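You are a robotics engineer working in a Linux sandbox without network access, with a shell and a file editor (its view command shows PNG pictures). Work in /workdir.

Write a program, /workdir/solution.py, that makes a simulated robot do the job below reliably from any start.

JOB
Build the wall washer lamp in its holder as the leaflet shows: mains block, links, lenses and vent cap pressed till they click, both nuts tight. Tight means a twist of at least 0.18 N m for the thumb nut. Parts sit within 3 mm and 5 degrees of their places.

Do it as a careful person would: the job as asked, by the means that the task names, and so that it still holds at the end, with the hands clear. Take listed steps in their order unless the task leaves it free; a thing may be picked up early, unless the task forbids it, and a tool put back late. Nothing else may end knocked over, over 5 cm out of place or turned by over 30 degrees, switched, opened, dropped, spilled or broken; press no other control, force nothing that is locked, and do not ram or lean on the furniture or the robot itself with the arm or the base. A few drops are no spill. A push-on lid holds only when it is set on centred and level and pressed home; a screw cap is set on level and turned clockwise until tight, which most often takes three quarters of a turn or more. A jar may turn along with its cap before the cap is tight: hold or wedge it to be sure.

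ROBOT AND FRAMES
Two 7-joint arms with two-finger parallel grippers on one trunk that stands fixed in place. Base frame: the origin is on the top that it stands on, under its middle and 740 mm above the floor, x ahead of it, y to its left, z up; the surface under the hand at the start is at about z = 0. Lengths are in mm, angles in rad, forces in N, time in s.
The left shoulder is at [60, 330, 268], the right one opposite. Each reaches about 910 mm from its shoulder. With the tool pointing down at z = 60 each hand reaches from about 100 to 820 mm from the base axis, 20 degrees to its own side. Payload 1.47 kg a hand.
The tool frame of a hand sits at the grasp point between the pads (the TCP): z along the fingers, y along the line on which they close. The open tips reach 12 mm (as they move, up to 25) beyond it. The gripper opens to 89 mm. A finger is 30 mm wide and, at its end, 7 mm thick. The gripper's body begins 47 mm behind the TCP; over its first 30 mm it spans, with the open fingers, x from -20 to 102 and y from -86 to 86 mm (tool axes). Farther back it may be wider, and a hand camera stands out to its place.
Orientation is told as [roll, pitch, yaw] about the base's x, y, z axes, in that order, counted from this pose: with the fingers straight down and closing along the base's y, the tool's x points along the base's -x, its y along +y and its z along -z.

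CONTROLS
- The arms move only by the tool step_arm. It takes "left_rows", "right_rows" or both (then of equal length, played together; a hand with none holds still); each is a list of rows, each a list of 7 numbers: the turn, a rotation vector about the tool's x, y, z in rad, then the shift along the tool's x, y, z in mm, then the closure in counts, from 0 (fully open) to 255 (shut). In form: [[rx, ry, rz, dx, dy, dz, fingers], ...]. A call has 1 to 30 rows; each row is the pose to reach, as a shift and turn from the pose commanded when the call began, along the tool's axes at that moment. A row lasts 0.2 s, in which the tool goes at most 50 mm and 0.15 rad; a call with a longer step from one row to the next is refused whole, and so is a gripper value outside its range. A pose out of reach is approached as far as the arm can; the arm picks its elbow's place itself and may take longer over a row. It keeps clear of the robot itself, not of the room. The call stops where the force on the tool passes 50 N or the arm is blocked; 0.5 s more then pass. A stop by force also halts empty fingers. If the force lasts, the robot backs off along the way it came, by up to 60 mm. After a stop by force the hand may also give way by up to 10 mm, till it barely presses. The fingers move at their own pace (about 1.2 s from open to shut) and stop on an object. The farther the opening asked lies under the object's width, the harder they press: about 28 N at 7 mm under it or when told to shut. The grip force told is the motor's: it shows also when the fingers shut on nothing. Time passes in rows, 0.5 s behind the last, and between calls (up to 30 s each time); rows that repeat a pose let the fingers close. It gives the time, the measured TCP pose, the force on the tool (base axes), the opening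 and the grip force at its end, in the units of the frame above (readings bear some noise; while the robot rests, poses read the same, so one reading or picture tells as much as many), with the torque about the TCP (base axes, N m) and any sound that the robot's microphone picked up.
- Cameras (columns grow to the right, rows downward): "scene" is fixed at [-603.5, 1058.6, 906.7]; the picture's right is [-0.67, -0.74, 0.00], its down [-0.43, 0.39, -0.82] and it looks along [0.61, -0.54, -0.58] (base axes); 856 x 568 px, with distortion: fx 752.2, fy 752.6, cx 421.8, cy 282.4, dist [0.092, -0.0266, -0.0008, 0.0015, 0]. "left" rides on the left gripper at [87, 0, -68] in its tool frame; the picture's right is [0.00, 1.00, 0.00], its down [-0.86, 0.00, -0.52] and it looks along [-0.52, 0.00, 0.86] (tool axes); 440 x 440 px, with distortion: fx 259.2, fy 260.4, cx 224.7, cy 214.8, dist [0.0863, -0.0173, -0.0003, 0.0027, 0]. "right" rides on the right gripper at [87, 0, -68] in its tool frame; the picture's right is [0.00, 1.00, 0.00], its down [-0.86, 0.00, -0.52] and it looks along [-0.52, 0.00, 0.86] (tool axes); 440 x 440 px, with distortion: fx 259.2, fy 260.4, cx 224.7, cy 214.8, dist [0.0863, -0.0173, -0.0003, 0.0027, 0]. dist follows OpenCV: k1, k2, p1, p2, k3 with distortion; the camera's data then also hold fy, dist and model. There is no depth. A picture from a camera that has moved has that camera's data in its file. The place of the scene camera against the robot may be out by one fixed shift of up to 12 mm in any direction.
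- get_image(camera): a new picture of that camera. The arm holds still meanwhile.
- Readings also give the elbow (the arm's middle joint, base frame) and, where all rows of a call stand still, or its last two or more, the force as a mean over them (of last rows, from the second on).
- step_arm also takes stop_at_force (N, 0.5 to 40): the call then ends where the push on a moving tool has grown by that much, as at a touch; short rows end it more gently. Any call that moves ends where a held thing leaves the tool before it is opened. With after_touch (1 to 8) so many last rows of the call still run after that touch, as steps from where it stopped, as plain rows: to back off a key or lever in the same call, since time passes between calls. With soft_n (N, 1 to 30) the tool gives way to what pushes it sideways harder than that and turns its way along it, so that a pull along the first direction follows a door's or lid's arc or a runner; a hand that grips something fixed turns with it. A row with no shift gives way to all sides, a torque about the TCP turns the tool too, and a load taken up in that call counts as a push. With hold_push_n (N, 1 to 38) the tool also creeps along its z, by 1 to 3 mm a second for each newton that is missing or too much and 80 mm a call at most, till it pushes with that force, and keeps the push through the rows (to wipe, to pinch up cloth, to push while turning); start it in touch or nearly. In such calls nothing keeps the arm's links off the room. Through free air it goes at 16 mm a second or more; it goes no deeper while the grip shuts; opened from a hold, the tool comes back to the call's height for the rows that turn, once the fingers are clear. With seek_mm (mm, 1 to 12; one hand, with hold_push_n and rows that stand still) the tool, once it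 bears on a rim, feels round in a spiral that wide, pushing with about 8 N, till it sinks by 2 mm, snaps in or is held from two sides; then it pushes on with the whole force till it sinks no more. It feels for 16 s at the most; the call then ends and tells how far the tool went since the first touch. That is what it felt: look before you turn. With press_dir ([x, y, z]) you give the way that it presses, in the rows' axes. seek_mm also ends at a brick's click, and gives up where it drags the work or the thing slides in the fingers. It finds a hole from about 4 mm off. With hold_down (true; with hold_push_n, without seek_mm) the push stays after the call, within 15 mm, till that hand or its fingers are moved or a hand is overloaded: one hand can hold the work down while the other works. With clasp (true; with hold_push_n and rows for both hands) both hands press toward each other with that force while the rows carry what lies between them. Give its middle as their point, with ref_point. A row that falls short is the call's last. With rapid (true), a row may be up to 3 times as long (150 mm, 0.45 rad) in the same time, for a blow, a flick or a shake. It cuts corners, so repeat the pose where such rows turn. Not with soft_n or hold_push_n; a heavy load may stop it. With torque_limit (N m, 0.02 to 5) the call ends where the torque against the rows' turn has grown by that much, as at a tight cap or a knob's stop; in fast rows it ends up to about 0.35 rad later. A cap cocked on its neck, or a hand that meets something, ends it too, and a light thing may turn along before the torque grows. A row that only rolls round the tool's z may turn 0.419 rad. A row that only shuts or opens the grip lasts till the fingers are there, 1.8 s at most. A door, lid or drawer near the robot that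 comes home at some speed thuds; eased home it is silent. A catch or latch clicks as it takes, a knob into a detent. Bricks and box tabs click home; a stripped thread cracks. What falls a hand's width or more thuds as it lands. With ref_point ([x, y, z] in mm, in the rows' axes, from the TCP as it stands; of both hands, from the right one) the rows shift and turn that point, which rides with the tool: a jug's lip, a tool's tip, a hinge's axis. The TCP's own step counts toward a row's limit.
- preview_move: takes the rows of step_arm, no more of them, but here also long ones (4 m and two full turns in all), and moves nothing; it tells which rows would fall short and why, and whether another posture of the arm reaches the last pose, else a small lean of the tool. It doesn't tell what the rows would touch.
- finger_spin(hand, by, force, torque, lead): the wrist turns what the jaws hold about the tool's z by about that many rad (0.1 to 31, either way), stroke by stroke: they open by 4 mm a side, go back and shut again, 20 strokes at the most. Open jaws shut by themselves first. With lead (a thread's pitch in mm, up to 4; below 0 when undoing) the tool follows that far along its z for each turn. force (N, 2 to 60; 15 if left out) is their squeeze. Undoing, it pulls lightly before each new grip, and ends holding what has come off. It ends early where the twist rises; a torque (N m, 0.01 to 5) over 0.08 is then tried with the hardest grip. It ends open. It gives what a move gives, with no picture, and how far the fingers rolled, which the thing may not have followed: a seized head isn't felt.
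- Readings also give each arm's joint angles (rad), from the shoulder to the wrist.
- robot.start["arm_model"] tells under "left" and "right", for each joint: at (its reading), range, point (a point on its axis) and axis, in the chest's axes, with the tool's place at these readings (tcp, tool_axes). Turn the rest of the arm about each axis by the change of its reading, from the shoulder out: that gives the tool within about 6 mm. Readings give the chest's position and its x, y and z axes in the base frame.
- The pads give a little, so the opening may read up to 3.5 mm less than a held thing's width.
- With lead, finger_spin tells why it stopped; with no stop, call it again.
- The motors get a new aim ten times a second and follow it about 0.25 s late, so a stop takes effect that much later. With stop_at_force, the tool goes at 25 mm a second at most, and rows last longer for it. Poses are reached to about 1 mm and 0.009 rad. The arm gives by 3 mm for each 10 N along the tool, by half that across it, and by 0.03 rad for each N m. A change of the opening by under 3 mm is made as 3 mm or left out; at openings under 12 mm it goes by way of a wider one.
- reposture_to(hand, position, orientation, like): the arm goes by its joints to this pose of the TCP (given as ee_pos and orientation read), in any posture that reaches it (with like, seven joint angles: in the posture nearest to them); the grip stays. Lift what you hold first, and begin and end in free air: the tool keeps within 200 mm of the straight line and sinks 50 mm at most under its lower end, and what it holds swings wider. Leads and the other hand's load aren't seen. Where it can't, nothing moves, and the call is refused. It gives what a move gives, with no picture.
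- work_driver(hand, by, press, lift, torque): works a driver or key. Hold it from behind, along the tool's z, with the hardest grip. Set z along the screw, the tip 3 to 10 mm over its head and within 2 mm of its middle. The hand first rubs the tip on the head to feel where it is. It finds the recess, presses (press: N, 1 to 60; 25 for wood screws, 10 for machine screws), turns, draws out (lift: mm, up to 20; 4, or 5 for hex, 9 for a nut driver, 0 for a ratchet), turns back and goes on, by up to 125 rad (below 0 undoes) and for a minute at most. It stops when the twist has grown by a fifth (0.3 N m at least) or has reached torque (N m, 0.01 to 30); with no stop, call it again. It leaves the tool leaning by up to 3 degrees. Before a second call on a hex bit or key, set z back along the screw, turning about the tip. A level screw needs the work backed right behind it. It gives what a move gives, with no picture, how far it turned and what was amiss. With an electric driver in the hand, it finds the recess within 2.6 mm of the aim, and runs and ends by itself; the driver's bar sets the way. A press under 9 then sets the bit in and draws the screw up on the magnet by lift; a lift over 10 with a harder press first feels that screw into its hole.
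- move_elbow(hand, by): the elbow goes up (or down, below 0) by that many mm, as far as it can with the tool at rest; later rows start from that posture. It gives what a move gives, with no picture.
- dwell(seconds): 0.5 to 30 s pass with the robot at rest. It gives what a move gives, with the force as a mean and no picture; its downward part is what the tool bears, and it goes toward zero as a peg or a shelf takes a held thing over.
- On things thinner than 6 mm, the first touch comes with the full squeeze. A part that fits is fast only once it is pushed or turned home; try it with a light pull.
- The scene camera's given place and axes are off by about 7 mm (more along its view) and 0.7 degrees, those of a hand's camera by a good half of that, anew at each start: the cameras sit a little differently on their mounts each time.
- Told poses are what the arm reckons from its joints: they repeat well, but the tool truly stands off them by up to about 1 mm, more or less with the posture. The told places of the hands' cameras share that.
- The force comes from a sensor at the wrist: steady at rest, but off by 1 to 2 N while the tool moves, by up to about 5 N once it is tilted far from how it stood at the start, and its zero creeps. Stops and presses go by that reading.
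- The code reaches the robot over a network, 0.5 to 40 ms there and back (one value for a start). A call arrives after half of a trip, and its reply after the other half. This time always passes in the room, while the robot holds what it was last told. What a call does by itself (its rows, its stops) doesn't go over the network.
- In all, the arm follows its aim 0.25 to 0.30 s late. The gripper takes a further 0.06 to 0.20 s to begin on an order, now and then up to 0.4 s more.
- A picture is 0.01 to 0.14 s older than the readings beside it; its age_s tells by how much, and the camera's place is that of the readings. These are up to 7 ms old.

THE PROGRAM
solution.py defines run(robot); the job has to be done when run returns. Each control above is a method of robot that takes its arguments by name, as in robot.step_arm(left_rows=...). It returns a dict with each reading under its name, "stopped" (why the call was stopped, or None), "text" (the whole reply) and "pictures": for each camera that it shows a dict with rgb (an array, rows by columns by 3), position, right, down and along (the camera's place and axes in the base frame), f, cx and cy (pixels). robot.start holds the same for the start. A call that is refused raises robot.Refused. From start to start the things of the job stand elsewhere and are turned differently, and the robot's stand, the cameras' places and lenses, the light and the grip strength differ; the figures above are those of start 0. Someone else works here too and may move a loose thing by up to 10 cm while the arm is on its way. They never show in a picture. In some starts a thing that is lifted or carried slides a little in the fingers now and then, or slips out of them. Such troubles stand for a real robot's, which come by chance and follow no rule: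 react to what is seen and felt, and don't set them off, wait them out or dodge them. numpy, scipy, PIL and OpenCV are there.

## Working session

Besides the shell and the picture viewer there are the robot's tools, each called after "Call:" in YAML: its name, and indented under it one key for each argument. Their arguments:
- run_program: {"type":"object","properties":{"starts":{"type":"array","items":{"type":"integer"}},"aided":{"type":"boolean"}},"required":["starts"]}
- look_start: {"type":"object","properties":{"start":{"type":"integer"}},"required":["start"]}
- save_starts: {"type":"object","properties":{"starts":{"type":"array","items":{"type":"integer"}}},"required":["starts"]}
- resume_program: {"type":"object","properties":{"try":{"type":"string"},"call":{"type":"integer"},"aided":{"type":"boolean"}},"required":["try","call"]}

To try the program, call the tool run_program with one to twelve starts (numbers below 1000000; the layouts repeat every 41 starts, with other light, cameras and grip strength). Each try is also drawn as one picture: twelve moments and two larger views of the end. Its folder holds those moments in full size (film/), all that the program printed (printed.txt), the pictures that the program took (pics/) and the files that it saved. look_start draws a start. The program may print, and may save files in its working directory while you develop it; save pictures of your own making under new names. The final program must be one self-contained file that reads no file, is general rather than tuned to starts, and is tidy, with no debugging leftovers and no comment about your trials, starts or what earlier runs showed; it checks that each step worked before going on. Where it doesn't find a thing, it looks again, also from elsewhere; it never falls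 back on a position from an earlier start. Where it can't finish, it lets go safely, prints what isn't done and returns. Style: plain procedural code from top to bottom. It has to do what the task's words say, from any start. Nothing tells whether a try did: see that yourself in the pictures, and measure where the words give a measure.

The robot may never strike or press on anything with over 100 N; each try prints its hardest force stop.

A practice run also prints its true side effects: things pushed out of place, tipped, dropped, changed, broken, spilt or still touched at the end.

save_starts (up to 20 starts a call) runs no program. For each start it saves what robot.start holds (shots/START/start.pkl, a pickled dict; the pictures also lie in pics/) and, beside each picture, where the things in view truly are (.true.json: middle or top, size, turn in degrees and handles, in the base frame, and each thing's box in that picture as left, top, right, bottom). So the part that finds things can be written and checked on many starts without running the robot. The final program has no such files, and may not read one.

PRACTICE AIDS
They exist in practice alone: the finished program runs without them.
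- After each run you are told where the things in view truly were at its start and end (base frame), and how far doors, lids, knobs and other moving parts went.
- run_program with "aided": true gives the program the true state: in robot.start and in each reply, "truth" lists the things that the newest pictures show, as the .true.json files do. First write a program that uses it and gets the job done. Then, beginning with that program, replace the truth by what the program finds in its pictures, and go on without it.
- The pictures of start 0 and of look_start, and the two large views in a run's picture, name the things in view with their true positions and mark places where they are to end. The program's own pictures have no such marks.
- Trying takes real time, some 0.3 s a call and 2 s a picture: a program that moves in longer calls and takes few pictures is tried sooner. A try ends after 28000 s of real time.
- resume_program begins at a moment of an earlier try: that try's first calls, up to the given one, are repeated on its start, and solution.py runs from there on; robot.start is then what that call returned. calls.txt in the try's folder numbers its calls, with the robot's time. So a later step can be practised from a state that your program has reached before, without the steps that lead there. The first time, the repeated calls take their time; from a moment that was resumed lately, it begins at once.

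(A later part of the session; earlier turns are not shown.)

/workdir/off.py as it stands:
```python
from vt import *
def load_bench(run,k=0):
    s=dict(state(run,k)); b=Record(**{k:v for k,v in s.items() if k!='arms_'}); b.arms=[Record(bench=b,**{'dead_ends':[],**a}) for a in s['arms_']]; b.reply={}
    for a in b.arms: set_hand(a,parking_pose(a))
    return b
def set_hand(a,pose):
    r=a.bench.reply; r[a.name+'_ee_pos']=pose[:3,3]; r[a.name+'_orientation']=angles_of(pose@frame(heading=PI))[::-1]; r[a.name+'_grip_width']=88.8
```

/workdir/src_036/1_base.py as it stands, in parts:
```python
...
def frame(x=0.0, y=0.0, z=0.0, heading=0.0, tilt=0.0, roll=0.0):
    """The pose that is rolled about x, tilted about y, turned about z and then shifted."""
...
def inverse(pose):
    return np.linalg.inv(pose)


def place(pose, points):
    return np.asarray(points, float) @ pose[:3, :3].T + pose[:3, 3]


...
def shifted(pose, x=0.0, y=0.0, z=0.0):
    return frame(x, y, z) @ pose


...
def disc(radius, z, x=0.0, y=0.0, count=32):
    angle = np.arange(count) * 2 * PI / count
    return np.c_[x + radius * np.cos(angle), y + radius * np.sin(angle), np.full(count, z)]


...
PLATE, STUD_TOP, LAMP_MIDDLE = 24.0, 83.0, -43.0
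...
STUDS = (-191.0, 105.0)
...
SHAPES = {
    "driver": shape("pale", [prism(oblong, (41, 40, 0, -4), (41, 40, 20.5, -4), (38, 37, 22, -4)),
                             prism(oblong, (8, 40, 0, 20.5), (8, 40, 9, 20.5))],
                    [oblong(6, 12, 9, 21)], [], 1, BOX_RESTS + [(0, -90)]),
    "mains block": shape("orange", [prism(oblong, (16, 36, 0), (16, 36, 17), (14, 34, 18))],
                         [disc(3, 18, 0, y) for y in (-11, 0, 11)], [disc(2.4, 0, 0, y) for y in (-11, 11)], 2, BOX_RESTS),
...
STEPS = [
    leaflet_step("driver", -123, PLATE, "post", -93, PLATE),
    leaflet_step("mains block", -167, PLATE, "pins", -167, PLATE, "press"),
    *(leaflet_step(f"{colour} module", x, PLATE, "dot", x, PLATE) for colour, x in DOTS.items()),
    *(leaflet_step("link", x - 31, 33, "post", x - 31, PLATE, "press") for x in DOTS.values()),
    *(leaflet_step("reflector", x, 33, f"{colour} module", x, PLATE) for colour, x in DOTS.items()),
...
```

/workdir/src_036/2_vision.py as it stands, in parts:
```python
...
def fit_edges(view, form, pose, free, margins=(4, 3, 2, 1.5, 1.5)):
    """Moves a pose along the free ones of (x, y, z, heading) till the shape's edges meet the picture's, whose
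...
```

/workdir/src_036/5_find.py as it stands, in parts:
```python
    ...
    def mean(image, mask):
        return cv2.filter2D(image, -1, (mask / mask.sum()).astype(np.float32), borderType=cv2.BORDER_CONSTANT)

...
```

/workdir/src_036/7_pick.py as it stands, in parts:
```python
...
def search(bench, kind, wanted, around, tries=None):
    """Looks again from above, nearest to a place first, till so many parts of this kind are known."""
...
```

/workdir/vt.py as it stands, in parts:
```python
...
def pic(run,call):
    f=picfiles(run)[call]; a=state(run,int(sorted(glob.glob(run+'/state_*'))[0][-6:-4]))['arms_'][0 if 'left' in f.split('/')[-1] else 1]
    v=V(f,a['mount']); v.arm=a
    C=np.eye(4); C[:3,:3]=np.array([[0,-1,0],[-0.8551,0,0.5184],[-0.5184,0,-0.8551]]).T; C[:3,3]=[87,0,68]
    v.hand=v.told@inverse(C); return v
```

```bash
cd /workdir && cat src/2_vision*.py; cat src/3_room*.py
```

```text
# ---------------------------------------------------------------- pictures

def make_view(picture, mount):
    """A picture with its camera, whose told place is corrected by the mount's shift and turn."""
    told = np.eye(4)
    told[:3] = np.column_stack([picture[key] for key in ("right", "down", "along", "position")])
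    view = Record(rgb=np.asarray(picture["rgb"], np.float32), told=told, colours=None,
                  focal=np.array([picture["f"], picture.get("fy", picture["f"])]),
                  centre=np.array([picture["cx"], picture["cy"]]),
                  dist=np.array(picture.get("dist", np.zeros(5)), float))
    view.pose = told @ frame(*mount)
    return view


def project(view, points):
    local = (np.asarray(points, float) - view.pose[:3, 3]) @ view.pose[:3, :3]
    depth = np.maximum(local[..., 2], 1e-3)
    x, y = np.clip(local[..., 0] / depth, -1.3, 1.3), np.clip(local[..., 1] / depth, -1.3, 1.3)
    k1, k2, p1, p2, k3 = view.dist
    r2 = x * x + y * y
    gain = 1 + r2 * (k1 + r2 * (k2 + r2 * k3))
    bent = np.stack([x * gain + 2 * p1 * x * y + p2 * (r2 + 2 * x * x),
                     y * gain + p1 * (r2 + 2 * y * y) + 2 * p2 * x * y], -1)
    return bent * view.focal + view.centre


def on_level(view, points, z):
    """Where the camera's lines of sight through the points meet the level z."""
    eye = view.pose[:3, 3]
    return eye + (points - eye) * ((z - eye[2]) / (points[..., 2] - eye[2]))[..., None]


def sample(image, pixels):
    pixels = np.asarray(pixels, np.float32)
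    grid = pixels if pixels.ndim == 3 else pixels[None]
    values = cv2.remap(image, grid[..., 0], grid[..., 1], cv2.INTER_LINEAR, borderMode=cv2.BORDER_REPLICATE)
    return values if pixels.ndim == 3 else values[0]


def in_picture(view, pixels, margin=2):
    return ((pixels >= margin) & (pixels <= np.array(view.rgb.shape[1::-1]) - 1 - margin)).all(-1)


def clear_of_gripper(x, y):
    """Whether a line of sight misses the lower edge and corners of the picture, which the gripper takes up."""
    return y < np.where(abs(x) > 0.36, 0.19, 0.68)


def in_clear_sight(view, pixels):
    return in_picture(view, pixels) & clear_of_gripper(*np.moveaxis((pixels - view.centre) / view.focal, -1, 0))


def ramp(value, low, high):
    return np.clip((value - low) / (high - low), 0, 1)


def colour_maps(view):
    """For each colour name, how much each pixel has that colour (0 to 1). Overexposed orange looks yellow."""
    if view.colours is None:
        hue, saturation, value = cv2.split(cv2.cvtColor(cv2.GaussianBlur(view.rgb, (0, 0), 0.7), cv2.COLOR_RGB2HSV))
        greenish = (abs(hue - 160) < 25) & (saturation > 0.3) & (value > 20)
        mat = [np.median(channel[greenish]) if greenish.mean() > 0.02 else usual
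               for channel, usual in ((hue, 160), (saturation, 0.6), (value, 80))]

        def band(low, high):
            off = abs((hue - (low + high) / 2 + 180) % 360 - 180) - (high - low) / 2
            return ramp(off, 3, -3) * ramp(saturation, 0.25, 0.4) * ramp(value, 12, 28)

        grey = ramp(saturation / mat[1], 0.62, 0.42)
        view.colours = {
            "red": band(-25, 10), "yellow": band(34, 70), "blue": band(200, 245),
            "orange": np.maximum(band(11, 33), band(11, 58) * ramp(value, 244, 251)),
            "green": band(95, mat[0] - 15) * ramp(value / mat[2], 0.4, 0.7),
            "mat": ramp(abs(hue - mat[0]), 22, 14) * (1 - grey),
            "dark": np.maximum(grey, ramp(value / mat[2], 0.55, 0.35)),
            "plain": grey, "pale": grey * ramp(value / mat[2], 0.55, 0.95), "value": value / mat[2], "saturation": saturation}
    return view.colours


def level_grid(centre, half, step, z):
    """Points of the level z around a centre; columns run along x, rows along y."""
    ticks = np.arange(-int(half / step), int(half / step) + 1) * step
    x, y = np.meshgrid(centre[0] + ticks, centre[1] + ticks)
    return np.dstack([x, y, np.full(x.shape, z)])


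def fill_hull(image, points, value=1):
    hull = cv2.convexHull(np.round(np.asarray(points) * 16).astype(np.int32))
    cv2.fillConvexPoly(image, hull, value, shift=4)


# ---------------------------------------------------------------- fitting shapes to pictures

def along_outline(view, corners, spacing=1.5):
    """Points along a closed outline, about a spacing apart in the picture, with their normals there."""
    pixels = project(view, corners)
    sides = np.roll(pixels, -1, 0) - pixels
    lengths = np.maximum(np.linalg.norm(sides, axis=1), 1e-6)
    ends = np.cumsum(lengths)
    count = int(np.clip(ends[-1] / spacing, 8, 260))
    at = (np.arange(count) + 0.5) * ends[-1] / count
    side = np.searchsorted(ends, at)
    part = 1 - (ends[side] - at) / lengths[side]
    points = corners[side] + (np.roll(corners, -1, 0) - corners)[side] * part[:, None]
    return points, sides[side][:, ::-1] * [1, -1] / lengths[side][:, None]


def marks_in_sight(view, form, pose):
    marks = [place(pose, mark) for mark in form.marks]
    ways = [(view.pose[:3, 3] - mark[0], np.cross(mark[1] - mark[0], mark[2] - mark[1])) for mark in marks]
    return [mark for mark, (sight, outward) in zip(marks, ways)
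            if sight @ outward > 0.3 * np.linalg.norm(sight) * np.linalg.norm(outward)]


def model_edges(view, form, pose):
    """The edges that a shape shows in a view: points in its own frame, normals, and which are marks."""
    bodies = [place(pose, body) for body in form.bodies]
    pixels = [project(view, body).astype(np.float32) for body in bodies]
    edges = []
    for body, own in zip(bodies, pixels):
        points, normals = along_outline(view, body[cv2.convexHull(own, returnPoints=False)[:, 0]])
        free = np.ones(len(points), bool)
        for other in pixels:
            if other is not own:
                hull = cv2.convexHull(other)
                free &= [cv2.pointPolygonTest(hull, tuple(pixel), True) < -0.2 for pixel in project(view, points)]
        edges.append((points[free], normals[free], np.zeros(free.sum(), bool)))
    for mark in marks_in_sight(view, form, pose):
        points, normals = along_outline(view, mark, 1.0)
        edges.append((points, normals, np.ones(len(points), bool)))
    points, normals, marks = (np.concatenate(column) for column in zip(*edges))
    seen = in_picture(view, project(view, points), 4)
    return place(inverse(pose), points[seen]), normals[seen], marks[seen]


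def edge_offsets(view, pixels, normals, reach):
    """How far along each normal the nearest strong edge lies, and how distinct it is (0 to 1)."""
    steps = np.arange(-reach - 1, reach + 1.01, 0.5)
    line = pixels[:, None] + normals[:, None] * steps[:, None]
    side = (normals[:, ::-1] * [1, -1])[:, None]
    profile = sum(sample(view.rgb, line + side * k) for k in (-1, 0, 1)) / 3
    slope = np.linalg.norm(profile[:, 2:] - profile[:, :-2], axis=2)
    before, middle, after = slope[:, :-2], slope[:, 1:-1], slope[:, 2:]
    peak = (middle >= before) & (middle > after)
    merit = peak * np.sqrt(middle) * np.exp(-0.6 * (steps[2:-2] / reach) ** 2)
    best = np.arange(len(pixels)), merit.argmax(1)
    bend = np.minimum(before[best] - 2 * middle[best] + after[best], -1e-3)
    offsets = steps[2:-2][best[1]] + np.clip(0.25 * (before[best] - after[best]) / bend, -0.5, 0.5)
    level = np.linalg.norm(profile[:, 2:-2][best], axis=1)
    return offsets, peak[best] * ramp(middle[best] / (level + 70), 0.025, 0.075)


def fit_edges(view, form, pose, free, margins=(4, 3, 2, 1.5, 1.5)):
    """Moves a pose along the free ones of (x, y, z, heading) till the shape's edges meet the picture's, whose
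    outline may be swollen or shrunk by glare. Returns the pose and the shares of outline and marks that are met."""
    units = np.diag([1, 1, 1, 0.02])[list(free)]
    outline = marks = 0.0
    for reach in margins:
        points, normals, is_mark = model_edges(view, form, pose)
        if len(points) < 8:
            return pose, 0.0, 0.0
        pivot = frame(*place(pose, [0, 0, form.height / 2]))
        local = inverse(pivot) @ pose
        pixels = project(view, place(pose, points))
        offsets, distinct = edge_offsets(view, pixels, normals, reach)
        slopes = np.column_stack([((project(view, place(pivot @ frame(*unit) @ local, points)) - pixels)
                                   * normals).sum(1) for unit in units])
        step, glare = np.zeros(len(units)), 0.0
        for width in (reach, reach / 2, reach / 3, reach / 3):
            weights = distinct / (1 + ((offsets - glare * ~is_mark - slopes @ step) / width) ** 2) ** 2
            step = np.linalg.solve(slopes.T * weights @ slopes + 0.2 * np.eye(len(units)),
                                   slopes.T * weights @ (offsets - glare * ~is_mark))
            glare = np.clip((weights * ~is_mark) @ (offsets - slopes @ step) / (weights @ ~is_mark + 2), -0.8, 0.8)
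        pose = pivot @ frame(*(step @ units)) @ local
        met = distinct * ramp(abs(offsets - glare * ~is_mark - slopes @ step), 1.4, 0.7)
        outline = met[~is_mark].mean() if (~is_mark).any() else met.mean()
        marks = met[is_mark].mean() if is_mark.any() else outline
    return pose, outline, marks


def pixel_size(view, point):
    return np.linalg.norm(point - view.pose[:3, 3]) / view.focal[0]


def colour_matches(view, form, guess, reach, headings):
    """For each heading, the pose near the guess at which the shape covers most of its colour and is
    rimmed by least of it: a list of (merit, pose)."""
    step = max(0.7, 0.8 * pixel_size(view, guess[:3, 3]), form.radius / 90)
    middle = place(guess, [0, 0, form.height / 2])
    rim = int(round(max(4 / step, 3)))
    half = int((form.radius * 1.25 + form.height) / step) + rim
    grid = level_grid(middle, reach + half * step, step, middle[2])
    pixels = project(view, grid)
    colour = sample(colour_maps(view)[form.colour], pixels) * in_picture(view, pixels, 0)
    matches = []
    for heading in headings:
        pose = frame(*middle, heading) @ frame(*-middle) @ guess
        inside = np.zeros((2 * half + 1,) * 2, np.uint8)
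        for body in form.bodies:
            fill_hull(inside, (on_level(view, place(pose, body), middle[2]) - middle)[:, :2] / step + half)
        around = cv2.dilate(inside, cv2.getStructuringElement(cv2.MORPH_ELLIPSE, (2 * rim + 1,) * 2)) - inside
        for mark in marks_in_sight(view, form, pose):
            fill_hull(inside, (on_level(view, mark, middle[2]) - middle)[:, :2] / step + half, 0)
        kernel = (inside / inside.sum() - 0.7 * around / max(around.sum(), 1)).astype(np.float32)
        response = cv2.matchTemplate(colour.astype(np.float32), kernel, cv2.TM_CCORR)
        _, merit, _, (column, row) = cv2.minMaxLoc(response)
        matches.append((merit, shifted(pose, *(grid[row + half, column + half] - middle))))
    return matches


def mean_at(view, name, pose, points):
    return float(sample(colour_maps(view)[name], project(view, place(pose, points))).mean())


def shade(view, pose, inner, outer, name="value"):
    """How a colour map at the inner points of a part compares with that at the outer ones."""
    return mean_at(view, name, pose, inner) / max(mean_at(view, name, pose, outer), 0.01)


def likeness(view, kind, pose):
    """Whether an upright part shows what tells this kind, so turned, from things of its size and colour (0 to 1)."""
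    if kind == "driver":
        pad = sample(view.rgb, project(view, place(pose, oblong(1, 5, 9, 22)))).mean(0)
        return ramp((pad[0] - pad[2]) / (pad.max() + 20), -0.05, 0.15)
    if kind == "link":
        return ramp(shade(view, pose, oblong(0.5, 5, 14), oblong(12, 5, 14)), 0.95, 0.7)
    if kind == "nut":
        return ramp(shade(view, pose, disc(1.5, 18), disc(8, 18)), 0.95, 0.7)
    if kind == "vent cap":
        return ramp(shade(view, pose, disc(1.5, 16), disc(7.5, 16)), 0.7, 0.95)
    if kind == "lens":
        return ramp(mean_at(view, "value", pose, np.vstack([disc(4, 15), disc(16, 12)])), 1.3, 1.8)
    if kind == "reflector":
        return ramp(mean_at(view, "value", pose, disc(17.8, 20)), 1.5, 1.1)
    if kind.endswith("module"):
        return ramp(mean_at(view, "plain", pose, disc(7.8, 14)), 0.05, 0.4)
    return 1.0


def shows_top(view, kind, pose):
    """Whether, seen from close by, a part in this upright pose shows its top and not its underside (0 to 1)."""
    if kind == "mains block":
        return ramp(mean_at(view, "pale", pose, np.vstack([disc(1.8, 18, 0, y, 8) for y in (-11, 0, 11)])), 0.1, 0.4)
    if kind == "link":
        strips, rim = (np.vstack([oblong(length, width, 14) for length in (12, 13, 14)]) for width in (7, 13.2))
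        return ramp(shade(view, pose, strips, rim, "saturation"), 0.98, 0.93)
    if kind == "reflector":
        return ramp(shade(view, pose, disc(15.5, 20), disc(11, 20)), 0.7, 1.4)
    if kind == "lens":
        return ramp(shade(view, pose, np.vstack([disc(8, 15), disc(11, 13)]), disc(16.5, 12)), 0.985, 0.955)
    if kind == "nut":
        return ramp(mean_at(view, "plain", pose, disc(6.2, 18)), 0.3, 0.7)
    return likeness(view, kind, pose)


def locate(view, kind, guess, reach, headings=None):
    """Looks for a part that rests as in the guess, within reach of it. Returns (merit from 0 to 1, pose)."""
    form = SHAPES[kind]
    turns = form.turns if abs(guess[2, 2]) > 0.999 else 1
    if headings is None:
        headings = np.arange(0, 2 * PI / turns - 1e-6, min(PI / 18, 6 / form.radius)) if turns else np.zeros(1)
    matches = colour_matches(view, form, guess, reach, headings)
    best, tried = (0.0, guess), []
    for index in np.argsort([-merit for merit, _ in matches]):
        cover, pose = matches[index]
        turn = headings[index] * turns
        if cover < 0.2 or any(abs(wrap(turn - other)) < 0.8 * turns for other in tried):
            continue
        tried.append(turn)
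        pose, outline, marks = fit_edges(view, form, pose, (0, 1, 3) if turns else (0, 1))
        merit = ramp(cover, 0.1, 0.7) * (marks + (0.4 if form.colour == "dark" else 0.7) * (outline - marks))
        merit *= 0.5 + 0.5 * likeness(view, kind, pose) if guess[2, 2] > 0.999 else 1
        if merit > best[0]:
            best = merit, pose
    return best


def identify(view, kind, point, reach, expected=None):
    """Looks for a part that may rest on any face, favouring the pose that is expected. Returns (merit, pose)."""
    form, fits = SHAPES[kind], []
    guesses = [(frame(*point) @ rest, None, 1.0) for rest in form.rests]
    for guess, headings, favour in guesses + [(expected, np.linspace(-0.3, 0.3, 5), 1.12)] * (expected is not None):
        merit, pose = locate(view, kind, guess, reach, headings)
        if pose[2, 2] > 0.999:
            merit *= 0.6 + 0.4 * shows_top(view, kind, pose)
        elif pose[2, 2] < -0.999:
            merit *= 1 - 0.4 * shows_top(view, kind, pose @ frame(0, 0, form.height, roll=PI))
        else:
            merit *= 0.9
        fits.append((merit * favour, merit, pose))
    note("identify", kind, [(round(np.degrees(lean_of(pose))), merit) for _, merit, pose in fits])  #dev
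    return max(fits, key=lambda fit: fit[0])[1:]


# ---------------------------------------------------------------- obstacles

MAST_POLE = frame(z=95, tilt=-0.35)


def block(pose, length, width, height, rounding=0.0):
    """A box that stands on the pose, with its upright edges rounded."""
    half = np.array([length, width, height]) / 2
    return Record(centre=place(pose, [0, 0, half[2]]), axes=pose[:3, :3], half=half, rounding=rounding,
                  extent=abs(pose[:3, :3]) @ half)


def pillar(pose, radius, height):
    return block(pose, 2 * radius, 2 * radius, height, radius)


def shape_blocks(form, pose):
    blocks = []
    for body in form.bodies:
        low, high = body.min(0), body.max(0)
        foot = pose @ frame(*(low + high)[:2] / 2, low[2])
        blocks.append(block(foot, *(high - low), (high - low)[0] / 2 if len(body) > 16 else 0.0))
    return blocks


def robot_blocks(arms):
    """The foot, plate and leaning pole of the mast, and the arms' columns with their flanges and plugs."""
    blocks = [pillar(frame(), 52, 75), block(frame(-25, 0, 70), 192, 64, 32), pillar(MAST_POLE, 27, 700)]
    for arm in arms:
        foot = frame(*arm.shoulder[:2])
        blocks += [pillar(foot, 48, 330), pillar(foot, 63, 12), block(foot @ frame(-60), 90, 60, 60)]
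    return blocks


def lamp_blocks(lamp):
    middle = lamp @ frame(LAMP_MIDDLE)
    return ([block(middle, 358, 96, PLATE), block(middle, 360, 102, 6), block(middle, 280, 42, PLATE + 18)]
            + [pillar(lamp @ frame(x), 7, STUD_TOP) for x in STUDS])


def lamp_surface(bench):
    """The holder with its stops and the lamp as far as it is built, without its small pins and ridges."""
    middle = bench.lamp @ frame(LAMP_MIDDLE)
    blocks = [block(middle, 360, 102, 6), block(middle, 328, 66, PLATE), block(middle, 358, 42, 20)]
    blocks += [block(middle @ frame(x), 36, 96, 20) for x in (-119, 0, 119)]
    blocks += [pillar(bench.lamp @ frame(x), 5, STUD_TOP) for x in STUDS]
    return blocks + [piece for part in bench.built for piece in shape_blocks(SHAPES[part.kind], part.pose)]


def low_obstacles(bench, besides=None):
    """The lamp as far as it is built, and the loose parts."""
    blocks = [] if bench.lamp is None else lamp_blocks(bench.lamp)
    for part in bench.built + bench.loose:
        if part is not besides:
            blocks += shape_blocks(SHAPES[part.kind], part.pose)
    return blocks


def gap(obstacles, points, enough=30.0):
    """The least distance from the points to the obstacles, negative inside one."""
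    least, low, high = enough, points.min(0), points.max(0)
    for obstacle in obstacles:
        near, far = obstacle.centre - obstacle.extent - least, obstacle.centre + obstacle.extent + least
        if (far < low).any() or (near > high).any():
            continue
        close = points[((points > near) & (points < far)).all(1)]
        if len(close):
            out = abs((close - obstacle.centre) @ obstacle.axes) - obstacle.half
            flat = out[:, :2] + obstacle.rounding
            side = np.hypot(*np.maximum(flat, 0).T) + np.minimum(flat.max(1), 0) - obstacle.rounding
            apart = np.hypot(np.maximum(side, 0), np.maximum(out[:, 2], 0)) + np.minimum(np.maximum(side, out[:, 2]), 0)
            least = min(least, apart.min())
            if least < 0:
                break
    return least


def box_surface(x, y, z, spacing):
    """Points on the faces of the box that spans the three ranges."""
    ticks = [np.linspace(low, high, int(np.ceil((high - low) / spacing)) + 1) for low, high in (x, y, z)]
    points = np.stack(np.meshgrid(*ticks), -1).reshape(-1, 3)
    return points[(points == [x[0], y[0], z[0]]).any(1) | (points == [x[1], y[1], z[1]]).any(1)]


def tip_length(opening):
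    """How far the fingertips reach beyond the TCP."""
    return np.interp(opening, [0, 19, 33, 44, 54, 68, 88.8], [24.7, 25.1, 24.7, 23.8, 22.3, 19.3, 12.2])


@lru_cache(maxsize=None)
def hand_points(opening):
    """Points on the fingers, the gripper's body, the camera and the wrist, in the hand's frame."""
    half, tip = opening / 2, -tip_length(opening)
    finger = np.vstack([box_surface((-15, 15), (half, half + 7), (tip, tip + 10), 7),
                        box_surface((-15, 15), (half, half + 13), (tip + 10, 20), 10),
                        *(box_surface((-16, 16), (half, min(half + out, 86)), (z, z + 12), 16)
                          for out, z in ((24, 20), (40, 32), (54, 44), (54, 62)))])
    body = np.vstack([box_surface((-21, 37), (-54, 54), (47, 77), 19), box_surface((-37, 37), (-54, 54), (77, 120), 19),
                      box_surface((-60, -37), (-30, 30), (80, 120), 20), box_surface((76, 110), (-14, 14), (64, 98), 12),
                      box_surface((37, 110), (-20, 20), (98, 125), 20),
                      *(disc(48, z, count=16) for z in range(130, 300, 28))])
    return np.vstack([finger, finger * [1, -1, 1], body])
```

```bash
cd /workdir && cat src/4_arm*.py; grep -E "calibrated|gauge" runs/036_start62/log.txt | cut -c1-200
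```

```text
# ---------------------------------------------------------------- moving the arms

WIDE_OPEN, TRAVEL_HEIGHT = 88.8, 56.0
CAMERA_AHEAD, CAMERA_UP, CAMERA_TILT = 87.0, 68.0, 0.545
UPPER_ARM, FOREARM, WRIST_OFFSET, HAND_LENGTH = 297.7, 351.2, 76.0, 247.0
TIGHTEST_FOLD, EASY_FOLD = 92.0, 138.0


def make_arm(bench, name, side):
    shoulder = np.add(bench.reply["chest position"], bench.reply["arm_model"][name]["point"][0])
    return Record(bench=bench, name=name, side=side, shoulder=shoulder, mount=np.zeros(6),
                  opening=WIDE_OPEN, held=None, parked=False, dead_ends=[])


def reading(arm, name):
    return np.float64(arm.bench.reply[f"{arm.name}_{name}"])


def hand_pose(arm):
    roll, pitch, yaw = reading(arm, "orientation")
    return frame(*reading(arm, "ee_pos"), yaw, pitch, roll) @ frame(heading=PI)


def angles_of(pose):
    return Rotation.from_matrix(pose[:3, :3]).as_euler("ZYX")


def polar(arm, pose):
    """A hand's pose as bearing and distance from its arm's column, height, wrist turn, tilt and roll."""
    x, y = pose[:2, 3] - arm.shoulder[:2]
    heading, tilt, roll = angles_of(pose)
    bearing = np.arctan2(y, x)
    return np.array([bearing, np.hypot(x, y), pose[2, 3], wrap(heading - bearing), tilt, roll])


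def from_polar(arm, bearing, radius, z, turn=0.0, tilt=0.0, roll=0.0):
    x, y = arm.shoulder[:2] + radius * np.array([np.cos(bearing), np.sin(bearing)])
    return frame(x, y, z, bearing + turn, tilt, roll)


def wrist_of(arm, pose):
    """From the shoulder to the wrist joint."""
    up = pose[:3, 2]
    top = pose[:3, 3] + HAND_LENGTH * up - arm.shoulder
    outward = top * [1, 1, 0] - up * (top[:2] @ up[:2])
    return top - WRIST_OFFSET * outward / np.linalg.norm(outward)


def reach_left(arm, pose, fold=TIGHTEST_FOLD, width=WIDE_OPEN):
    """About how many mm the arm has to spare in this pose, with this width between the fingers; negative where it is
    out of reach, brings the wrist nearer to the shoulder than the fold, or comes too near the mast or a column."""
    wrist = wrist_of(arm, pose)
    span, wider = np.linalg.norm(wrist), min(width + 12, WIDE_OPEN)
    corners = [(width / 2 + 3, 7 - tip_length(width)), (wider / 2 + 3, 7 - tip_length(wider)), (0.3 * wider + 51, 50)]
    points = place(pose, [[0, 0, HAND_LENGTH]] + [[0, side * y, z] for y, z in corners for side in (1, -1)])
    mast = np.outer(np.maximum(points[:, 2] - 80, 0), MAST_POLE[:2, 2])
    column, other = arm.shoulder[:2], arm.shoulder[:2] * [1, -1]
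    turn = wrap(heading_of(pose) - np.arctan2(*(pose[:2, 3] - column)[::-1]))
    line, posts = points[0, :2] - column, np.array([mast[0], other]) - column
    apart = np.linalg.norm(posts - np.clip(posts @ line / (line @ line), 0, 1)[:, None] * line, axis=1) - [80, 190]
    near = min(np.hypot(*(points[:, :2] - post)[1:].T).min() - radius for post, radius in ((mast, 69), (column, 87), (other, 87)))
    return min(span - fold, 644 - span, np.hypot(*wrist[:2]) - 40, 150 * (2.6 - abs(turn)), *apart, 2 * near)


def easy_posture(arm, pose):
    """Joint angles near the pose with the elbow upright over the line to the hand."""
    wrist = wrist_of(arm, pose)
    span = np.linalg.norm(wrist)
    lift = np.arccos(np.clip((UPPER_ARM ** 2 + span ** 2 - FOREARM ** 2) / (2 * UPPER_ARM * span), -1, 1))
    bend = np.arccos(np.clip((span ** 2 - UPPER_ARM ** 2 - FOREARM ** 2) / (2 * UPPER_ARM * FOREARM), -1, 1))
    shoulder, elbow = np.arccos(wrist[2] / span) - lift - 0.177, bend + 0.4
    bearing, _, _, turn, _, _ = polar(arm, pose)
    return [-arm.side * bearing, shoulder, 0.0, elbow, 0.0, PI - shoulder - elbow, arm.side * turn]


def reposture(arm, pose):
    """Goes by the joints to a pose high above the bench. Returns whether the robot found a way."""
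    orientation = angles_of(pose @ frame(heading=PI))[::-1]
    try:
        arm.bench.reply = arm.bench.robot.reposture_to(
            hand=arm.name, position=pose[:3, 3].tolist(), orientation=orientation.tolist(),
            like=[float(angle) for angle in easy_posture(arm, pose)])
    except arm.bench.robot.Refused:
        return False
    return True


def has_hold(arm):
    return abs(reading(arm, "grip_width") - arm.held.width) < 4.5


def rows_to(arm, poses):
    closure = int(np.clip(round(255 * (1 - arm.opening / WIDE_OPEN)), 0, 255))
    steps = inverse(hand_pose(arm)) @ np.array(poses)
    turns = Rotation.from_matrix(steps[:, :3, :3]).as_rotvec()
    for before, turn in zip(turns, turns[1:]):
        if before @ turn < -2:
            turn *= 1 - 2 * PI / np.linalg.norm(turn)
    moves = np.c_[turns, steps[:, :3, 3]] * [1, -1, -1, 1, -1, -1]
    return {f"{arm.name}_rows": [move + [closure] for move in moves.tolist()]}


def can_follow(arm, poses):
    """Whether the robot itself expects the hand to get through these poses."""
    reply = arm.bench.robot.preview_move(**rows_to(arm, poses))
    if "fall short" in reply["text"]: note("preview", polar(arm, poses[-1]), reply["text"][-200:])  #dev
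    return "fall short" not in reply["text"]


def play(arm, poses, **options):
    """Moves the hand through the poses, one row for each. Returns why it was stopped, if it was."""
    for first in range(0, len(poses), 22):
        reply = arm.bench.reply = arm.bench.robot.step_arm(**rows_to(arm, poses[first:first + 22]), **options)
        arm.bench.heard += " ".join(line for line in reply["text"].splitlines() if line.startswith("heard"))
        if arm.held and not has_hold(arm):
            kind, arm.held, arm.bench.lost = arm.held.kind, None, hand_pose(arm)
            arm.bench.fallen.add(kind)
            note("DROP", kind, hand_pose(arm)[:3, 3], reading(arm, "grip_width"), reply["stopped"])  #dev
            raise Failed(f"the {kind} left the fingers")
        if reply["stopped"]:
            return reply["stopped"]
    return None


def set_opening(arm, opening, **options):
    arm.opening = min(opening, WIDE_OPEN)
    play(arm, [hand_pose(arm)] * 2, **options)


def turn_between(a, b):
    return np.arccos(np.clip((np.trace(a[:3, :3].T @ b[:3, :3]) - 1) / 2, -1, 1))


def arc(arm, start, end, bulge=0.0, stride=40.0):
    """Poses from start to end, a stride apart at most, that swing round the arm's column."""
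    first, last = polar(arm, start), polar(arm, end)

    def at(parts):
        return [from_polar(arm, *(first + (last - first) * t + [0, bulge * np.sin(PI * t), 0, 0, 0, 0])) for t in parts]

    coarse = at(np.linspace(0, 1, 9))
    pace = max(max(np.linalg.norm(b[:3, 3] - a[:3, 3]) / stride, turn_between(a, b) / (0.13 * stride / 40))
               for a, b in zip(coarse, coarse[1:]))
    steps = np.r_[0.5, np.ones(int(8 * pace)), 0.5]
    return at(np.cumsum(steps) / steps.sum())


def carried_points(arm):
    """Points on the hand and on what it holds, with the fingers anywhere on their way to the opening asked."""
    opening = reading(arm, "grip_width")
    if arm.held:
        hull = SHAPES[arm.held.kind].points
        return np.vstack([hand_points(round(opening)), place(arm.held.in_hand, box_surface(*zip(hull.min(0), hull.max(0)), 9))])
    openings = np.linspace(opening, arm.opening, int(np.ceil(abs(opening - arm.opening) / 30 - 0.1)) + 1)
    return np.vstack([hand_points(round(between)) for between in openings])


def is_free(bench, poses, points, room, besides=None):
    """Whether the points keep this much room from the bench and what lies on it, in all the poses."""
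    cloud = np.vstack([place(pose, points) for pose in poses])
    return (cloud[:, 2].min() > room and gap(bench.tall, cloud, 1) > 0
            and gap(low_obstacles(bench, besides), cloud, room + 1) > room)


def at_least(pose, z):
    return shifted(pose, z=max(z - pose[2, 3], 0))


def drawn_back(pose):
    """A hand that leans under a column to grip is drawn back along its fingers before it goes straight up."""
    tilt = tilt_of(pose)
    return pose @ frame(z=55 * (tilt > 0.15 or (-0.75 < tilt < -0.15 and pose[2, 3] < 100)))


def free_ways(arm, goal):
    """Free ways to the goal, lowest first, as legs: back and up, round the column, down and in."""
    start, points = hand_pose(arm), carried_points(arm)
    out, back = (drawn_back(pose) if is_free(arm.bench, [drawn_back(pose)], points, 1) else pose for pose in (start, goal))
    for level in min(out[2, 3], back[2, 3]) + np.r_[0:120:15, 120:390:45]:
        up, over = at_least(out, level), at_least(back, level)
        if gap(arm.bench.tall, place(over, points), 1) < 0:
            return
        if min(lowest(up, points), lowest(over, points)) < TRAVEL_HEIGHT or not is_free(arm.bench, [over], points, 10):
            continue
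        for bulge in (0, 70, -70, 140):
            poses = arc(arm, up, over, bulge, 18)
            spare = [reach_left(arm, pose, width=arm.opening) for pose in [up] + poses]
            if min(spare) > min(spare[0], spare[-1], 0) - 4 and spare[-1] > -8 and is_free(arm.bench, poses, points, 10):
                yield [(start, out, 0), (out, up, 0), (up, over, bulge), (over, back, 0), (back, goal, 0)]


def go(arm, goal, onward=()):
    """Takes a free way to the goal after which the onward poses are in reach too. Returns whether it got there."""
    for legs in islice(free_ways(arm, goal), 5):
        (_, out, _), (_, up, _), swing, (over, back, _), _ = legs
        poses = arc(arm, *swing)
        if can_follow(arm, [out, up] + poses[::len(poses) // 16 + 1] + [over, back, goal, *onward]):
            break
    else:
        return False
    for start, end, bulge in legs:
        if np.linalg.norm(end[:3, 3] - start[:3, 3]) > 0.5 or turn_between(start, end) > 0.01:
            sinks = end[2, 3] < start[2, 3] and lowest(end, carried_points(arm)) < TRAVEL_HEIGHT
            guard = {"stop_at_force": 8} if sinks else {}
            stopped = play(arm, arc(arm, start, end, bulge, 30 if arm.held else 42) + [end], **guard)
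            if stopped or np.linalg.norm(hand_pose(arm)[:3, 3] - end[:3, 3]) > 6:
                note("TROUBLE go", stopped, hand_pose(arm)[:3, 3] - end[:3, 3])  #dev
                arm.bench.lost = hand_pose(arm)
                rise(arm, 20)
                return False
    return True


def straighten(arm, bearing):
    """Takes the hand high over the bench near this bearing, with the elbow over the line to it."""
    note("straighten", arm.name, reading(arm, "joint angles"))  #dev
    here, bearing = (arm.side * max(arm.side * angle, -1.1) for angle in (polar(arm, hand_pose(arm))[0], bearing))
    if not go(arm, from_polar(arm, here, 320, 330)):
        rise(arm, max(200 - hand_pose(arm)[2, 3], 1))
    for between in np.linspace(here, bearing, int(abs(bearing - here) / 1.3) + 2)[1:]:
        reposture(arm, from_polar(arm, between, 320, 330))


def parking_pose(arm):
    return from_polar(arm, arm.side * 1.15, 320, 330)


def park(arm):
    if not arm.parked and (not go(arm, parking_pose(arm)) or abs(reading(arm, "joint angles")[2]) > 0.3):
        straighten(arm, arm.side * 1.15)
    arm.parked = True


def ruled_out(arm, pose, within):
    """Whether the arm has already failed to get to much the same pose."""
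    return any(np.linalg.norm(pose[:3, 3] - other[:3, 3]) < within and turn_between(pose, other) < 0.12 for other in arm.dead_ends)


def reaches(arm, goal, *onward):
    """Takes the hand to the goal through free air, with the other arm out of the way. Returns whether it found a way."""
    for other in arm.bench.arms:
        if other is not arm:
            park(other)
    arm.parked = False
    bearing, radius = polar(arm, goal)[:2]
    askew = abs(reading(arm, "joint angles")[2]) + abs(bearing - polar(arm, hand_pose(arm))[0]) / 2
    if (radius > 240 or askew < 0.8 or arm.held) and go(arm, goal, onward):
        return True
    if askew > 0.3:
        straighten(arm, bearing)
        if go(arm, goal, onward):
            return True
    arm.dead_ends += [goal, *onward]
    return False


def travel(arm, goal, *onward):
    if not reaches(arm, goal, *onward):
        raise Failed(f"the {arm.name} hand has no free way")


def settle(arm, goal, within=0.3, lever=40.0):
    """Corrects the hand's pose till it is off sideways by less than this, also at the lever's end."""
    for _ in range(5):
        pose = hand_pose(arm)
        tips = place(pose, [0, 0, -25]) - place(goal, [0, 0, -25])
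        twist = lever * abs(wrap(heading_of(pose) - heading_of(goal)))
        if max(np.hypot(*tips[:2]), twist, abs(tips[2]) / 3, 25 * turn_between(pose, goal)) < within:
            return
        play(arm, [goal] * 2)


def height_over(arm, goal):
    return hand_pose(arm)[2, 3] - goal[2, 3]


def glide(arm, shift, force, stride):
    """Shifts the hand in a straight line, or till it touches something. Returns whether it did."""
    pose, count = hand_pose(arm), int(np.clip(np.ceil(np.linalg.norm(shift) / stride), 1, 22))
    return play(arm, [shifted(pose, *np.multiply(shift, k / count)) for k in range(1, count + 1)], stop_at_force=force) is not None


def lower(arm, depth, force=4.0, stride=1.0):
    return glide(arm, [0, 0, -depth], force, stride)


def rise(arm, height, stride=12.0):
    pose = hand_pose(arm)
    play(arm, [shifted(pose, z=z) for z in np.linspace(0, height, int(np.ceil(height / stride)) + 1)[1:]])


def take_view(arm):
    return make_view(arm.bench.robot.get_image(camera=arm.name)["pictures"][arm.name], arm.mount)
52 58 calibrated right 15 [ 0.58 -0.97  2.48] [ 1.63 -0.29  0.04] [286.09  57.06] -91.60 0.19 0.48
74 89 calibrated left 16 [-0.48 -2.54  1.23] [-0.71  0.05 -0.63] [283.69  57.37] -89.30 0.28 0.84
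107 166 gauge post 0.63 [-0.47  2.48  0.  ] 
170 265 gauge pins 0.33 [-0.    1.64  0.  ] 
325 436 gauge dot 0.96 [0.28 1.99 0.  ] 
362 493 gauge dot 0.97 [0.22 1.29 0.  ] 
401 547 gauge dot 0.99 [0.08 0.67 0.  ] 
441 605 gauge post 0.83 [0.21 2.65 0.  ] 
487 670 gauge post 0.79 [-0.12 -1.46  0.  ] 
528 728 gauge post 0.87 [0.64 0.91 0.  ] 
570 784 gauge red module 0.71 [-0.58 -1.35  0.  ] 
606 824 gauge green module 0.61 [-0.35  0.09  0.  ] 
647 877 gauge blue module 0.68 [-0.63  1.6   0.  ] 
653 887 gauge blue module 0.67 [-0.3   1.78  0.  ] 
698 948 gauge reflector 0.60 [-0.07  2.77  0.  ] 
735 996 gauge reflector 0.71 [-0.63  2.61  0.  ] 
777 1052 gauge reflector 0.78 [-0.87  1.84  0.  ] 
821 1108 gauge stud 0.33 [0.95 1.25 0.  ] 
824 1111 gauge stud 0.86 [-0.83  2.62  0.  ] 
906 1213 gauge stud 0.28 [1.54 1.33 0.  ] 
909 1216 gauge stud 0.95 [-0.36  2.08  0.  ] 
927 1242 gauge stud 0.49 [0.2  3.05 0.  ] 
930 1245 gauge stud 0.98 [0.63 0.94 0.  ] 
970 1300 gauge stud 0.58 [0.43 3.35 0.  ] 
1015 1511 gauge stud 0.88 [1.28 0.61 0.  ] 
1078 1757 gauge spigot 0.88 [ 0.13 -3.02  0.  ] 
1087 1767 gauge spigot 0.89 [ 0.25 -2.97  0.  ] 
```

```bash
cd /workdir && cat > t25.py <<'EOF'
from off import *
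import sys,collections
from multiprocessing import Pool
sol.note=lambda *a:None
def wide(view,form,guess):
    out=[]
    for x,y in [(0,0)]+[tuple(p[:2]) for p in np.vstack([disc(3,0,count=6),disc(6,0,count=12),disc(9,0,count=16)])]:
        pose,o,m=fit_edges(view,form,shifted(guess,x,y),(0,1),(3,2,1.5,1.5))
        out.append((np.hypot(x,y),0.6*o+0.4*m,place(inverse(guess),pose[:3,3])[:2]))
    return out
def one(run):
    R=[];k=0;n=0
    for l in open(run+'/log.txt'):
        w=l.split()
        if len(w)<3: continue
        if w[2]=='check': k+=1
        if w[2]=='==': n=0
        if w[2]=='gauge' and k<len(STEPS):
            st=STEPS[k]; at=st.feature_at if n==0 else frame(STUDS[1],0,STUD_TOP); n+=1
            try: v=pic(run,int(w[0]))
            except KeyError: continue
            m=re.search(r'gauge (.*?) (-?[\d.]+) \[(.*?)\]',l)
            if m[1]!=st.feature: continue
            guess=v.arm['lamp']@at; t=time.time()
            R.append((run,int(w[0]),st.feature,st.kind,float(m[2]),np.array(m[3].split(),float)[:2],wide(v,SHAPES[st.feature],guess),time.time()-t))
    return R
if __name__=='__main__':
    runs=sorted(sum((glob.glob('runs/%s_*'%a) for a in sys.argv[1:]),[])); runs=[r for r in runs if glob.glob(r+'/state_00*')]
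    with Pool(2) as p: R=sum(p.map(one,runs),[])
    pickle.dump(R,open('gauges.pkl','wb')); print(len(R),np.mean([r[-1] for r in R]))
EOF
ls runs | grep -E "^0(2[89]|3)" | cut -c1-3 | uniq -c | tr '\n' ' '; time OMP_NUM_THREADS=1 python3 t25.py 036 034 033 032 031 030 029 028
```

```text
      1 028       8 029       8 030       4 031       4 032       6 033       4 034      12 035      12 036 848 0.1842059942911256
real	1m26.126s
user	2m42.881s
sys	0m0.881s
```

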